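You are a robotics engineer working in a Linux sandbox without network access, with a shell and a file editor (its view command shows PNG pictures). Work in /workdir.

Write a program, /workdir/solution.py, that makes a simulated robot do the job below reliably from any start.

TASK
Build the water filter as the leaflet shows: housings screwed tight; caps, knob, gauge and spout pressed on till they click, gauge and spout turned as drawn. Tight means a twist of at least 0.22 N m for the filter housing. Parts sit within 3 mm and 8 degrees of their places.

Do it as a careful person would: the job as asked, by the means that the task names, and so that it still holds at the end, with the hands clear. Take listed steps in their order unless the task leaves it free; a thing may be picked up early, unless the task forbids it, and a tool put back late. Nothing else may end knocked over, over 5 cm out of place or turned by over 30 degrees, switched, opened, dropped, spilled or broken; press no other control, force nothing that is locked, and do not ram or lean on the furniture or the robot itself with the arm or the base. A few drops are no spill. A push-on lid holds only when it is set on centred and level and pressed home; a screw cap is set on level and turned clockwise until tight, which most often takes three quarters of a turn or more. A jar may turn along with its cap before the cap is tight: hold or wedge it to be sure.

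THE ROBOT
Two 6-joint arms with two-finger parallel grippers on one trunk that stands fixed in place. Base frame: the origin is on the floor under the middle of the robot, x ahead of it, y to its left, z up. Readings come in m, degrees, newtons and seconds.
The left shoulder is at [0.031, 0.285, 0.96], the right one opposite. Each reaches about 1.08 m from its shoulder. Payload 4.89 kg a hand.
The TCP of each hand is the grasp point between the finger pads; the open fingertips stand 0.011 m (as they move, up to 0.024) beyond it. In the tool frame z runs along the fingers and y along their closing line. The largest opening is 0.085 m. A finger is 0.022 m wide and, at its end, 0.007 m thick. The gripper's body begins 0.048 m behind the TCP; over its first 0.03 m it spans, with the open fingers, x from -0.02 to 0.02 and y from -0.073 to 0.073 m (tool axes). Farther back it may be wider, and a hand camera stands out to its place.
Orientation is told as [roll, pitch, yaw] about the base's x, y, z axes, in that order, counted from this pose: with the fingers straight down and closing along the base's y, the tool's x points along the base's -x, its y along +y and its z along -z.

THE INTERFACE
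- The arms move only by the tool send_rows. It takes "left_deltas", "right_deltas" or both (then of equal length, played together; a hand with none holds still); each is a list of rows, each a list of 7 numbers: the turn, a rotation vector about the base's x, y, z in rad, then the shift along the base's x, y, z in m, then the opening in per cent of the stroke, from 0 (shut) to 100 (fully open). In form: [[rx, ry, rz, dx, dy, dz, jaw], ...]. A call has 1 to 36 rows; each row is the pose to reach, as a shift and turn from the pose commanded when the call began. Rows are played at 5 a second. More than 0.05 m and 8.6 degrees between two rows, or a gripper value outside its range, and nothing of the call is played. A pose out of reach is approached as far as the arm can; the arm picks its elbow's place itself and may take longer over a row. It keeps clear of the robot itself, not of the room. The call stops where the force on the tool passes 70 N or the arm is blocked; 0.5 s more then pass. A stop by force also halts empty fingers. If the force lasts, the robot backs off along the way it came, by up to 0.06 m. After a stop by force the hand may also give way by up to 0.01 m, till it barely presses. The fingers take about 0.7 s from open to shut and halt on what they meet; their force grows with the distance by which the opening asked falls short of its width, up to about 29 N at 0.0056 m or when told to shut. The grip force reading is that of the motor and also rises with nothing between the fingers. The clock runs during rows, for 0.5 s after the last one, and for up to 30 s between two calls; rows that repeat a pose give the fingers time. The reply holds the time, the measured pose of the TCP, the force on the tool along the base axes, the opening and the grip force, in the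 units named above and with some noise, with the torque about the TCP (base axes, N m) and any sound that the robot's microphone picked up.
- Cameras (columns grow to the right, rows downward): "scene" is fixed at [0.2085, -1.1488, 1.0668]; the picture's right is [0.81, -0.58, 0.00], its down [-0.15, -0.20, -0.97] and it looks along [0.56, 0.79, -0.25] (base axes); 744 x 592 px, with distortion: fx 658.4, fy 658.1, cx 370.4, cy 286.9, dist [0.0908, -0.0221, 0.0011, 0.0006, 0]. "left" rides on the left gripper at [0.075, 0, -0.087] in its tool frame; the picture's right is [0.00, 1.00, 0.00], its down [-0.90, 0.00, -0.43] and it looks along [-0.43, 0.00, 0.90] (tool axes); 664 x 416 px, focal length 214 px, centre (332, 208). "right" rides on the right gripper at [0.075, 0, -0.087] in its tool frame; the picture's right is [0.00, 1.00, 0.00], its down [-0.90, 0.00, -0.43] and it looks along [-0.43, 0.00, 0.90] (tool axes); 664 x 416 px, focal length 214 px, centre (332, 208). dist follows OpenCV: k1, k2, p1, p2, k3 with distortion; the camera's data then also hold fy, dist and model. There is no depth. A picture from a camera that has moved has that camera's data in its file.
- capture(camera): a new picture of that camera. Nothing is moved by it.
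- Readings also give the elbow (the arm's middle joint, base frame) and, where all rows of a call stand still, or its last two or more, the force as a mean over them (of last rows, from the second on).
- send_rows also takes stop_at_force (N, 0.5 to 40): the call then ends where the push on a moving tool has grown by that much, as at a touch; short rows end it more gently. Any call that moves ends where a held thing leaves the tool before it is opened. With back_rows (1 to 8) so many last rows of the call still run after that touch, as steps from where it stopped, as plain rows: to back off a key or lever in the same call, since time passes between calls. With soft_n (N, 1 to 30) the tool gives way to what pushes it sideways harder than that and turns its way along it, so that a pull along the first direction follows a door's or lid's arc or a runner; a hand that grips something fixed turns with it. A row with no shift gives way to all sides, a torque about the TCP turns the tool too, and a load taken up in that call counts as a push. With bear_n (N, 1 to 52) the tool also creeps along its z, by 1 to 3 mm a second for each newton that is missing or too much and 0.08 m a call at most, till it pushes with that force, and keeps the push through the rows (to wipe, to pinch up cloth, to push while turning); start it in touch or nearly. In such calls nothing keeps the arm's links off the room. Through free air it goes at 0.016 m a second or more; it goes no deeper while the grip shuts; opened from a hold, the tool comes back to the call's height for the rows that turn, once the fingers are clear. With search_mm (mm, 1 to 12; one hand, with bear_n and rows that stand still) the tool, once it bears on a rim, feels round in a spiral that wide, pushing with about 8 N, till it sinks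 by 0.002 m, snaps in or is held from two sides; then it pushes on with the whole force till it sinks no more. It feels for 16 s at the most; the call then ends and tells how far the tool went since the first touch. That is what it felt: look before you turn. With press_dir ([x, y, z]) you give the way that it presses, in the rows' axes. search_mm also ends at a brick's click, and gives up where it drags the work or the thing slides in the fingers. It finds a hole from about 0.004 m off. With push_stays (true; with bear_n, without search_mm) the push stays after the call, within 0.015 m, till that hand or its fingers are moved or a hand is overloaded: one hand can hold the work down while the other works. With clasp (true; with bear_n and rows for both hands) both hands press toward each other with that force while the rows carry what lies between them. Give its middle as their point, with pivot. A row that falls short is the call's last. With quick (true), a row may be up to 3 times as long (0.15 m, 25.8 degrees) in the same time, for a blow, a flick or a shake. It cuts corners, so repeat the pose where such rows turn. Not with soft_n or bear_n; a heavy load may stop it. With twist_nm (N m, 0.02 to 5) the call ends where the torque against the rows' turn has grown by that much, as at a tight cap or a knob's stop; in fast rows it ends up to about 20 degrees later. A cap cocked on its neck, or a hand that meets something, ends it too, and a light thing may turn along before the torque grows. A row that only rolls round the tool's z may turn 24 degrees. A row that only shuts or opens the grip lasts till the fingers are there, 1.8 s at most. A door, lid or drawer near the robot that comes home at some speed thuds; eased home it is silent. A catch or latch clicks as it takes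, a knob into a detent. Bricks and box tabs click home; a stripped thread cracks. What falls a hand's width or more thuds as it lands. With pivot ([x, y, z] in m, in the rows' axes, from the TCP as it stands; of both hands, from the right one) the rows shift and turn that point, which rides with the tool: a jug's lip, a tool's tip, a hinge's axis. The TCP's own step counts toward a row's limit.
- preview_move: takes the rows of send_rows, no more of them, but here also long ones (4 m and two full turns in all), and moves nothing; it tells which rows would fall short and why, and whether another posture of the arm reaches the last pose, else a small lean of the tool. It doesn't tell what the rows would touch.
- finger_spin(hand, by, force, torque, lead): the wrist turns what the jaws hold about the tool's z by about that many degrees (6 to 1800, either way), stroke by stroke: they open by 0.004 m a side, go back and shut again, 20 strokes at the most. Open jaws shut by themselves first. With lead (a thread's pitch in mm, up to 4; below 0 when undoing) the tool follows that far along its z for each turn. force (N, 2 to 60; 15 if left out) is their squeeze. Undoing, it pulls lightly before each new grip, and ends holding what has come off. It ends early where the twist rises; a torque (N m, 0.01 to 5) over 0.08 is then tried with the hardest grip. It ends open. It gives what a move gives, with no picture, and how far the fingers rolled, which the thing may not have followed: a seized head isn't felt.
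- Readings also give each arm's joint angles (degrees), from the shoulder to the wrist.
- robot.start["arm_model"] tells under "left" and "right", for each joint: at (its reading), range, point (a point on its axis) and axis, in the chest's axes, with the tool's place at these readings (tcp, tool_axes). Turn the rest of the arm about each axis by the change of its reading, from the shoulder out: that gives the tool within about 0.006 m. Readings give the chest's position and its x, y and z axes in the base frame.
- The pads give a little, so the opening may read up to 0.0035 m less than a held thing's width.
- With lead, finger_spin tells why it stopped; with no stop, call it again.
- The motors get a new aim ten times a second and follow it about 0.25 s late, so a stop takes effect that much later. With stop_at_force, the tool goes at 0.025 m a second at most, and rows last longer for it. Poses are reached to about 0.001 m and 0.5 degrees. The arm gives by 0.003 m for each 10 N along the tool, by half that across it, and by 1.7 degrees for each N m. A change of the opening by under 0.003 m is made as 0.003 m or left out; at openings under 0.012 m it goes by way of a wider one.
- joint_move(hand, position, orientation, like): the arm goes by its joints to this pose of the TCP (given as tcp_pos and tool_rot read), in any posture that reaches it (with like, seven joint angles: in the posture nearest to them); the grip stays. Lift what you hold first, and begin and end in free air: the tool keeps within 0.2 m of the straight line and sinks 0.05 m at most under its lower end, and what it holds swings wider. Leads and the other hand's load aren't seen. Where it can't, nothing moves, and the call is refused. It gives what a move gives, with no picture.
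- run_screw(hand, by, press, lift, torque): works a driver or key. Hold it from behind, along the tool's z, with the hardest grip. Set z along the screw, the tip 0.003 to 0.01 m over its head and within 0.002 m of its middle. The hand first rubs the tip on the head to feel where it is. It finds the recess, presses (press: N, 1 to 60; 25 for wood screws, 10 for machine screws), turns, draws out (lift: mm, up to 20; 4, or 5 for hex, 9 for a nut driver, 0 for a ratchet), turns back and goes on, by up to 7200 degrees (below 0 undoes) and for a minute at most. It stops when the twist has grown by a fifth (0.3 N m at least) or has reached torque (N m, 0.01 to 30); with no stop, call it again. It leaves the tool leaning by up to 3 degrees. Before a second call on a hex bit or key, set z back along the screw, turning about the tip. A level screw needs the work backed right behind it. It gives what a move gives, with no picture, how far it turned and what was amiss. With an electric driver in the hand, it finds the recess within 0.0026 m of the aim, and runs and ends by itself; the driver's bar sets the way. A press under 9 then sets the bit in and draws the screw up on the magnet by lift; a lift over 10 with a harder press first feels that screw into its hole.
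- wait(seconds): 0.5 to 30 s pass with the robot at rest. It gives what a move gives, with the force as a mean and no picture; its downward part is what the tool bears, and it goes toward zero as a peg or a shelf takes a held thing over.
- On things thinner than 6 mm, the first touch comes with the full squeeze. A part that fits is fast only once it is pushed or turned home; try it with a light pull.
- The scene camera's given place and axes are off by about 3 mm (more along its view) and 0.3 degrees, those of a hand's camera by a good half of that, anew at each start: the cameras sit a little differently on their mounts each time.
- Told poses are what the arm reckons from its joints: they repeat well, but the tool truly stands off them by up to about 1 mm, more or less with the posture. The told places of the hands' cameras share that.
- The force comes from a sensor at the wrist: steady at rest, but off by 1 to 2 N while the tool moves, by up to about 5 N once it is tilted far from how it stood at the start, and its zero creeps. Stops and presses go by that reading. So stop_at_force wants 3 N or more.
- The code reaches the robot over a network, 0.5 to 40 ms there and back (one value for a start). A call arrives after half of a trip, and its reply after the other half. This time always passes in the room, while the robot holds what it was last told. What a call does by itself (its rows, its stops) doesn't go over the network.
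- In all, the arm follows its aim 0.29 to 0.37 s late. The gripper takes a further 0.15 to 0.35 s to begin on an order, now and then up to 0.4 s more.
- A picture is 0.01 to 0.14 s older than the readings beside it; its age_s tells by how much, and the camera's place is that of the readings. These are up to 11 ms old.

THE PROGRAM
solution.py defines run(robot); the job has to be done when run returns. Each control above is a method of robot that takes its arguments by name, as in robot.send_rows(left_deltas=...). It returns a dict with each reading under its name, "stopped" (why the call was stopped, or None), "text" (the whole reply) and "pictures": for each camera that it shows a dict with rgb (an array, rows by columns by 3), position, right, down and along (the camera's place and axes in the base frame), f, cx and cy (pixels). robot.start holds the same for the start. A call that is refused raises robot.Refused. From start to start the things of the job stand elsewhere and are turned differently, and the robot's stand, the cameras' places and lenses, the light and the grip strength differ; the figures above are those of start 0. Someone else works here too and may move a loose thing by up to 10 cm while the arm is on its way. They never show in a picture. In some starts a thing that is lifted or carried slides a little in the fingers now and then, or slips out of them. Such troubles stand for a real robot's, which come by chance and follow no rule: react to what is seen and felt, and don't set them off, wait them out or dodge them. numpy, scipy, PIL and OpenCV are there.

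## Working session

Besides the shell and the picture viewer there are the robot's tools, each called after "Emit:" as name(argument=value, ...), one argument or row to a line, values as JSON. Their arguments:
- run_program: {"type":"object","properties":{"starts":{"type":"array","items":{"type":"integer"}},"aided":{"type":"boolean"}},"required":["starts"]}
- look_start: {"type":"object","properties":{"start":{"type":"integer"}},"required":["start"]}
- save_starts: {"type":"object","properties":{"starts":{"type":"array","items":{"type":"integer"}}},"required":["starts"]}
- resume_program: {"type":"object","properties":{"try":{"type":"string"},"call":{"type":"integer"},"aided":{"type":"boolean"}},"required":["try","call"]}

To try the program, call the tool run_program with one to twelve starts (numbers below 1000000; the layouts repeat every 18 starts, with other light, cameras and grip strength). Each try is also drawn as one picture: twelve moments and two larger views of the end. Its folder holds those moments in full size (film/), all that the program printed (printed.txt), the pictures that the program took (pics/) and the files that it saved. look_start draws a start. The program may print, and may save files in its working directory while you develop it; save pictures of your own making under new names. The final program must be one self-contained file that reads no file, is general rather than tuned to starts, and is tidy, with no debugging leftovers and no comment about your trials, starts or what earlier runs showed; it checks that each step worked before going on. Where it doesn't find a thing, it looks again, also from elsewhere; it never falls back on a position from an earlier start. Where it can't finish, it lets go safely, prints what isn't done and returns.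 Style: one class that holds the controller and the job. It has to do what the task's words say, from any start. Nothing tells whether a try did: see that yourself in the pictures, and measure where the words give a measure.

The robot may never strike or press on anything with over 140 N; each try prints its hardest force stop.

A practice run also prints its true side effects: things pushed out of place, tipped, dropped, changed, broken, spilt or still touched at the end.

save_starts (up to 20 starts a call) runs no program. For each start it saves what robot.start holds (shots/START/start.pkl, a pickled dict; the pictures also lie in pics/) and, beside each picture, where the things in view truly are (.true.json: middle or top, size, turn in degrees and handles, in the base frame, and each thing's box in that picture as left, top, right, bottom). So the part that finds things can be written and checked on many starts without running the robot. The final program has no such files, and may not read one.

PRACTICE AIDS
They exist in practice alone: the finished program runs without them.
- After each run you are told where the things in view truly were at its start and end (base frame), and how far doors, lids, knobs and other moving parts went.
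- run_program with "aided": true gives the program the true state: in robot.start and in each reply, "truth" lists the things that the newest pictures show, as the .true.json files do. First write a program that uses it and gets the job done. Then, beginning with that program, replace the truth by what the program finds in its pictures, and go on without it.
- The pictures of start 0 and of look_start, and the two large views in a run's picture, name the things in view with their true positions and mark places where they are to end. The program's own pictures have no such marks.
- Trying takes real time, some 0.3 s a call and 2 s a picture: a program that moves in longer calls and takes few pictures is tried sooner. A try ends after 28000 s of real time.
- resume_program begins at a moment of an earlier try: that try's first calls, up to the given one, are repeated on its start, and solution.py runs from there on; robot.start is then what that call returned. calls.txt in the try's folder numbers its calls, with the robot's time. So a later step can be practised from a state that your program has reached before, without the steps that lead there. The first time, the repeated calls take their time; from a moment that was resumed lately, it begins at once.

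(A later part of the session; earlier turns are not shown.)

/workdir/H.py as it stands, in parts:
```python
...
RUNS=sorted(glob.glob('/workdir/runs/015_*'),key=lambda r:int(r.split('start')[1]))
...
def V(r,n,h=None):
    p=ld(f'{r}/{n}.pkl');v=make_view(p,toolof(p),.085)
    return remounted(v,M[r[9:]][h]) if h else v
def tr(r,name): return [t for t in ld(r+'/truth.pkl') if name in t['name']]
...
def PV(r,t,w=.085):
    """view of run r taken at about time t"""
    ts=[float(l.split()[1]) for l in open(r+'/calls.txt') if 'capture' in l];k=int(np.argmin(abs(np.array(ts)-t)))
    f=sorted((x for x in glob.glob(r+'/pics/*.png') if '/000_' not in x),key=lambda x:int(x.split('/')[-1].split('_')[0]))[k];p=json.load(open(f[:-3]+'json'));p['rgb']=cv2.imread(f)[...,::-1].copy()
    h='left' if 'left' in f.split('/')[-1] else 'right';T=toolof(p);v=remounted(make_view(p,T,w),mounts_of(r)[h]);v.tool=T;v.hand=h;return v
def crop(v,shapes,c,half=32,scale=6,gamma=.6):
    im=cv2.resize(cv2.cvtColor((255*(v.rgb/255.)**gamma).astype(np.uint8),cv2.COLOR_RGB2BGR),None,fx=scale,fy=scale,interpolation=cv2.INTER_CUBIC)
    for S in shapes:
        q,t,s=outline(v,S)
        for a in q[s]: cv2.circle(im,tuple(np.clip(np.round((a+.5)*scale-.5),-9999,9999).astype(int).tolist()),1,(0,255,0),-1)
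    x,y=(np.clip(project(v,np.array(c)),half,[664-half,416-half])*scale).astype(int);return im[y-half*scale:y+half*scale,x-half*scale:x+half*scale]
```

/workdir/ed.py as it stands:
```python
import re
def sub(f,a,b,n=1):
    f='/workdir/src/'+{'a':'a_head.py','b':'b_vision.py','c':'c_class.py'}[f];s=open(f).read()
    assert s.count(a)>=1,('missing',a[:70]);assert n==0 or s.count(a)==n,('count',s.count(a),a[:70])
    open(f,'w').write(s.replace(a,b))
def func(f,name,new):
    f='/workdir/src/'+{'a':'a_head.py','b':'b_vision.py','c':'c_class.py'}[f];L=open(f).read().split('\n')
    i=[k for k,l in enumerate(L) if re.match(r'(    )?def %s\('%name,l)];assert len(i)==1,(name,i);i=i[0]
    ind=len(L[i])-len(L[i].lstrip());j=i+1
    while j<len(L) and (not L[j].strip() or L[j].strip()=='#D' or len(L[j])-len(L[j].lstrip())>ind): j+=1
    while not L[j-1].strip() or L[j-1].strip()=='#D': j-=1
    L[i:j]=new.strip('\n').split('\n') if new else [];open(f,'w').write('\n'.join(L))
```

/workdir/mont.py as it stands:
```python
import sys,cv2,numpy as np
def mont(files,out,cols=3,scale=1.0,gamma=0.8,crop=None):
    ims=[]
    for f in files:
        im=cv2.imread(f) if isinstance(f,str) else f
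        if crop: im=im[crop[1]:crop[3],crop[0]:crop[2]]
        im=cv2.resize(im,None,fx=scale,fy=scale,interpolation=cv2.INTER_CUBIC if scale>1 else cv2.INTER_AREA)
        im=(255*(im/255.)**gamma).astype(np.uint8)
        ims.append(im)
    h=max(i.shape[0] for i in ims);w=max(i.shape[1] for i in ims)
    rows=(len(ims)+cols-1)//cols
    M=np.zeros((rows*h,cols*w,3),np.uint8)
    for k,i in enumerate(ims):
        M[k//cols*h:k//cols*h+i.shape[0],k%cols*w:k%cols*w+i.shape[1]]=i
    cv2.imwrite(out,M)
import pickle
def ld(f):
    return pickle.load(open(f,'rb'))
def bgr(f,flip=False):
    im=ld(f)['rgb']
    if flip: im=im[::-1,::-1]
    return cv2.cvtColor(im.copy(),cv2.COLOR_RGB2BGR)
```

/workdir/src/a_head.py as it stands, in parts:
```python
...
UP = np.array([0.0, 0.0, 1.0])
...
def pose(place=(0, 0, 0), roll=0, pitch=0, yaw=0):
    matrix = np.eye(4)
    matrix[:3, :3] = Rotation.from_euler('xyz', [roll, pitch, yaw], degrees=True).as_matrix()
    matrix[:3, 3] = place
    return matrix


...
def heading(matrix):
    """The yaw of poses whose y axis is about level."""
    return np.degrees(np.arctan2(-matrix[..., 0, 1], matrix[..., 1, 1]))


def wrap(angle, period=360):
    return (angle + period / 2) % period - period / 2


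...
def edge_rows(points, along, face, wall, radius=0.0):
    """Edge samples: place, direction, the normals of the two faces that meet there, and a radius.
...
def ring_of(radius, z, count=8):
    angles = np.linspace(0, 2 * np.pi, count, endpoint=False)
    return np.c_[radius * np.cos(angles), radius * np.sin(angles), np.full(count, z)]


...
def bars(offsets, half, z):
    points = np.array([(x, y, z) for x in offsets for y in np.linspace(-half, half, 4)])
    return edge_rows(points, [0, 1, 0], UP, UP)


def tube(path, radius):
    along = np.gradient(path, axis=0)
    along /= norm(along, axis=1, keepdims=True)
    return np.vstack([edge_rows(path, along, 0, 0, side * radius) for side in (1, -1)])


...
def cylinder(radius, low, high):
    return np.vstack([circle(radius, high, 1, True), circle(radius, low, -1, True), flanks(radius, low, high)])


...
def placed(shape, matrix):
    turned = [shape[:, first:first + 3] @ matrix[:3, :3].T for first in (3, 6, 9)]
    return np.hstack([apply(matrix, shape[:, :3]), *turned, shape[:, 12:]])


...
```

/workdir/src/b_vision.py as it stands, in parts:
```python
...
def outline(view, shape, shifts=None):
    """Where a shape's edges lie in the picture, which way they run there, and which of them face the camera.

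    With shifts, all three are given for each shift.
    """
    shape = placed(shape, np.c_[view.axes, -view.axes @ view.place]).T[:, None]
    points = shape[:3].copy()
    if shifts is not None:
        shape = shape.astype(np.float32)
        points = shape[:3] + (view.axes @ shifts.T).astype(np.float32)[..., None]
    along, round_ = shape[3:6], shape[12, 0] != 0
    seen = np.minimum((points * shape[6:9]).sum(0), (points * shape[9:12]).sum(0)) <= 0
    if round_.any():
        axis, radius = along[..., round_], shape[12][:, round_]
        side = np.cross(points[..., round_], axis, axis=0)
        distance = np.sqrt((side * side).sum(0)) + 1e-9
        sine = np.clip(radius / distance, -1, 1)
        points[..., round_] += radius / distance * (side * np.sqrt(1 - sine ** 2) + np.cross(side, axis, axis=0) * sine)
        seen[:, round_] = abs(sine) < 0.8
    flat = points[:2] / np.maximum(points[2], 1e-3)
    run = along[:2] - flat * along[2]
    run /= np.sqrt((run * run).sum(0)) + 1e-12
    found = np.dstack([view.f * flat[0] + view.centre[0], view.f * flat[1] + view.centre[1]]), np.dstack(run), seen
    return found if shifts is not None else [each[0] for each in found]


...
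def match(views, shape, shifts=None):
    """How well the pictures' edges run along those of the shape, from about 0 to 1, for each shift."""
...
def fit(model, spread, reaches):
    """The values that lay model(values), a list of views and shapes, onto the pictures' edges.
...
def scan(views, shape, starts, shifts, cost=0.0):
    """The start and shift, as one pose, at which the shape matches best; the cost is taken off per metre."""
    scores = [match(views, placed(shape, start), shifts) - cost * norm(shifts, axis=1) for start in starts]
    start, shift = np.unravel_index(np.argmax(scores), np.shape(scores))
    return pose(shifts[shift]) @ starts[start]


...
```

View /workdir/m.png

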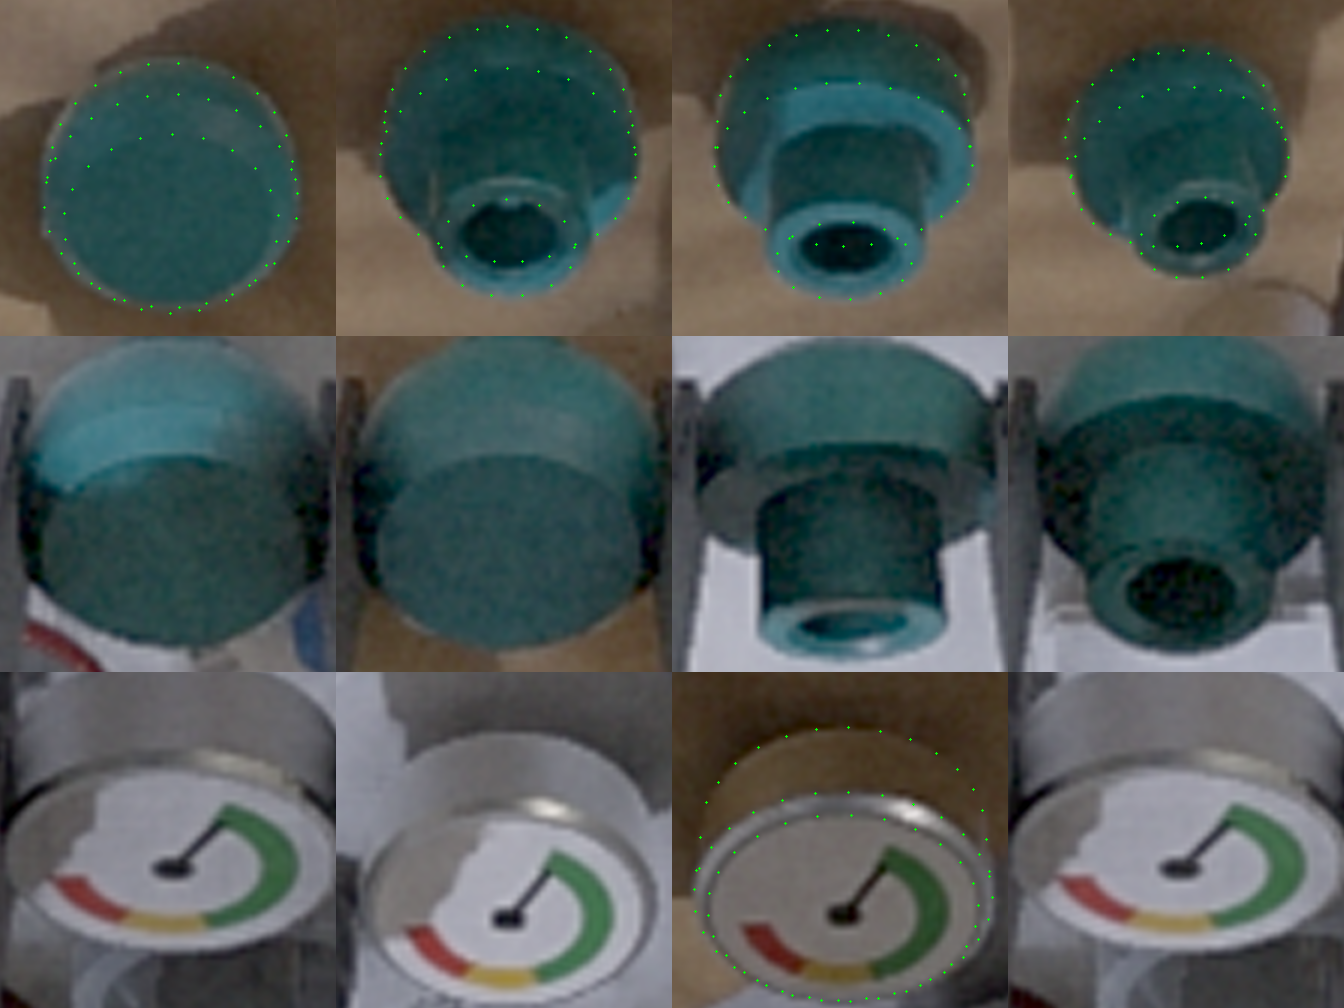

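```bash
cd /workdir && export OMP_NUM_THREADS=1 && python3 - <<'E'
from H import *
r='runs/018_start0';I=[]
vi=[PV(r,t,w) for t,w in ((1207.1,.085),(1242.7,.085),(1245.1,.042),(1249.5,.085),(1251.7,.042))]
vu=[PV(r,t,w) for t,w in ((1172.7,.085),(1175.9,.042))]
def shp(p): 
    return np.vstack([cylinder(15+p[0],12+p[1],21.1+p[2]),circle(12.4+p[3],26),circle(8+p[4],0,-1,True),flanks(8+p[4],1,9),circle(5.2+p[5],0,-1),circle(8+p[4],12+p[1],-1,False)[:0]])
def sh2(p):
    s=shp(p);return s
import H
_c=H.circle
def circle(radius,z,face=1,wall=False):
    out=ring_of(1,0,24);return edge_rows(radius*out+z*UP,np.cross(UP,out),face*UP,out if wall else face*UP)
H.circle=circle
def flanks(radius,low,high): return tube(np.linspace(low,high,7)[1::2,None]*UP,radius)
H.flanks=flanks
def model(p):
    a=pose([.7672+p[6]/1e3,-.339+p[7]/1e3,.745+p[10]/1e3],pitch=180);b=pose([.7428+p[8]/1e3,-.3813+p[9]/1e3,.719])
    return [(v,placed(shp(p),a)) for v in vi]+[(v,placed(shp(p),b)) for v in vu]
p=fit(model,[1,2,2,1,1,1,3,3,3,3,.5],(4,3,2,2,1.5,1.5));print(p)
for v,s in model(p): I.append(crop(v,[s],s[:,:3].mean(0),28));print('%.2f'%match([v],s)[0],end=' ')
mont(I,'m.png',4,.8,1)
E
```

```text
[-0.26  1.84  1.72 -0.52 -0.91  1.67  0.53 -0.04 -1.01  0.03  0.01]
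0.60 0.61 0.65 0.58 0.60 0.55 0.54 
```

View /workdir/m.png

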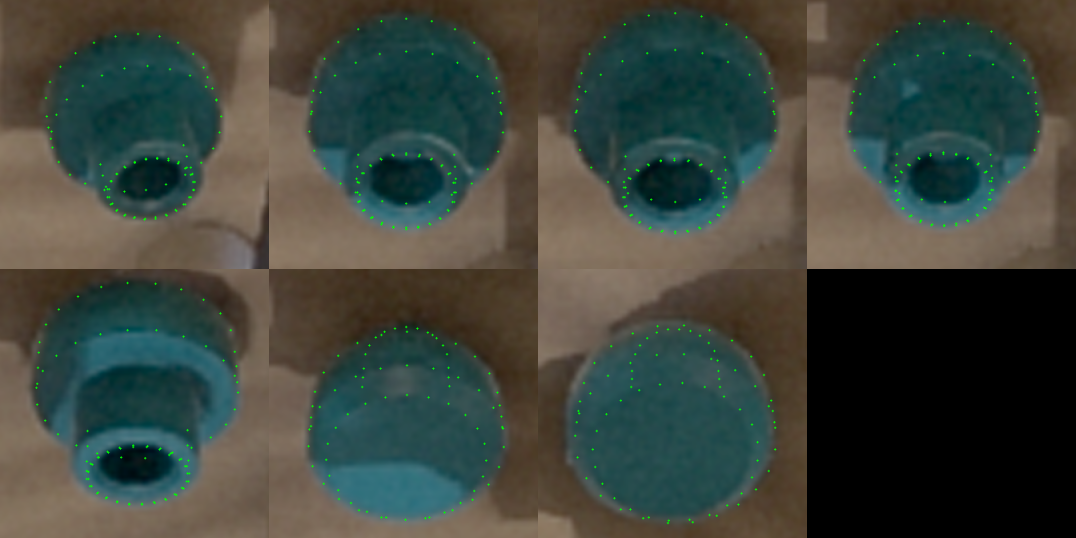

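```bash
cd /workdir && export OMP_NUM_THREADS=1 && python3 - <<'E'
from ed import *
sub('b','seen[:, round_] = abs(sine) < 0.8','seen[:, round_] &= abs(sine) < 0.8')
sub('a','''def tube(path, radius):''','''def tube(path, radius, face=0):''')
sub('a','edge_rows(path, along, 0, 0, side * radius)','edge_rows(path, along, face * UP, face * UP, side * radius)')
E
python3 - <<'E'
from H import *
r='runs/018_start0';I=[]
vi=[PV(r,t,w) for t,w in ((1207.1,.085),(1242.7,.085),(1245.1,.042),(1249.5,.085),(1251.7,.042))]
vu=[PV(r,t,w) for t,w in ((1172.7,.085),(1175.9,.042))]
def shp(p): 
    return np.vstack([cylinder(15+p[0],13+p[1],22+p[2]),circle(12.4+p[3],26),circle(8+p[4],2+p[11],-1),tube(np.linspace(3,9,3)[:,None]*UP,8+p[4],-1),circle(5+p[5],2+p[11],-1)])
import H
def circle(radius,z,face=1,wall=False):
    out=ring_of(1,0,24);return edge_rows(radius*out+z*UP,np.cross(UP,out),face*UP,out if wall else face*UP)
H.circle=circle
def flanks(radius,low,high): return tube(np.linspace(low,high,7)[1::2,None]*UP,radius)
H.flanks=flanks
def model(p):
    a=pose([.7675+p[6]/1e3,-.339+p[7]/1e3,.745+p[10]/1e3],pitch=180);b=pose([.7428+p[8]/1e3,-.3813+p[9]/1e3,.719])
    return [(v,placed(shp(p),a)) for v in vi]+[(v,placed(shp(p),b)) for v in vu]
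p=fit(model,[1,2,2,1,1,1,3,3,3,3,2,2],(3,2,2,1.5,1.5));print(p)
for v,s in model(p): I.append(crop(v,[s],s[:,:3].mean(0),28));print('%.2f'%match([v],s)[0],end=' ')
mont(I,'m.png',4,.8,1)
E
```

```text
[-0.36 -0.15  0.26 -0.48  0.87  0.02 -0.59 -0.03 -0.74  0.   -0.04 -0.56]
0.58 0.62 0.57 0.62 0.63 0.60 0.60 
```

View /workdir/m.png

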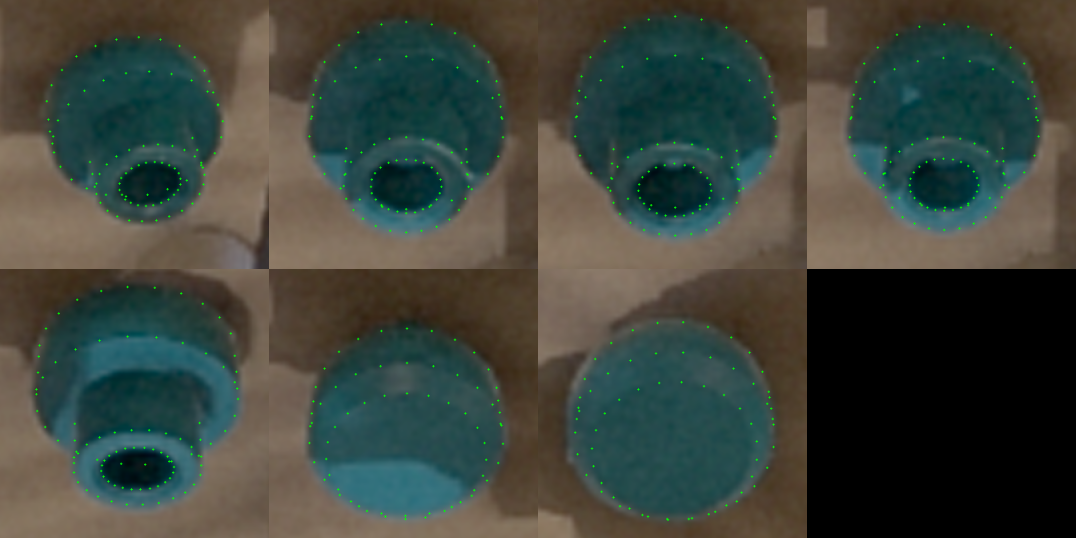

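```bash
cd /workdir && export OMP_NUM_THREADS=1 && python3 - <<'E'
from H import *
I=[]
RE=lambda a,b:bars([-b,-a,a,b],17,0)
for r in RUNS:
    base,ground,P=ld(r+'/found.pkl');vs=[V(r,'sr%d'%k,'r') for k in range(5)]
    ys=[]
    for T in P[:3]:
        S=np.vstack([placed(bars([-19.5,-15,15,19.5],15,0),pose([0,0,0]))])
        best=scan(vs,S,[pose(T[:3,3],yaw=y) for y in range(0,180)],np.zeros((1,3)));ys.append((round(wrap(heading(best),180)%180),round(match(vs,placed(S,best))[0],2)))
    print(r[-7:],ys,tr(r,'seal')[0]['yaw'])
r=RUNS[0];v=V(r,'seal','r');base,ground,P=ld(r+'/found.pkl')
for T in P[:3]: I.append(crop(v,[placed(bars([-19.5,-15,15,19.5],31,0),pose(T[:3,3],yaw=90))],T[:3,3],70,3))
mont(I,'m.png',3,1,1)
E
```

```text
_start1 [(94, np.float64(0.51)), (91, np.float64(0.5)), (88, np.float64(0.5))] 0.0
_start2 [(88, np.float64(0.43)), (91, np.float64(0.47)), (92, np.float64(0.43))] 0.0
_start3 [(88, np.float64(0.45)), (89, np.float64(0.47)), (89, np.float64(0.47))] -2.0
_start4 [(86, np.float64(0.56)), (88, np.float64(0.57)), (86, np.float64(0.51))] -3.0
_start5 [(85, np.float64(0.52)), (91, np.float64(0.52)), (89, np.float64(0.5))] 0.0
_start6 [(90, np.float64(0.48)), (95, np.float64(0.52)), (92, np.float64(0.5))] 0.0
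_start7 [(89, np.float64(0.51)), (94, np.float64(0.47)), (90, np.float64(0.49))] 0.0
_start8 [(90, np.float64(0.51)), (90, np.float64(0.49)), (89, np.float64(0.53))] 1.0
start15 [(91, np.float64(0.53)), (91, np.float64(0.48)), (86, np.float64(0.51))] 0.0
start16 [(94, np.float64(0.47)), (94, np.float64(0.51)), (93, np.float64(0.47))] 0.0
start17 [(89, np.float64(0.55)), (88, np.float64(0.54)), (92, np.float64(0.49))] -1.0
start18 [(96, np.float64(0.49)), (97, np.float64(0.52)), (92, np.float64(0.46))] 5.0
```

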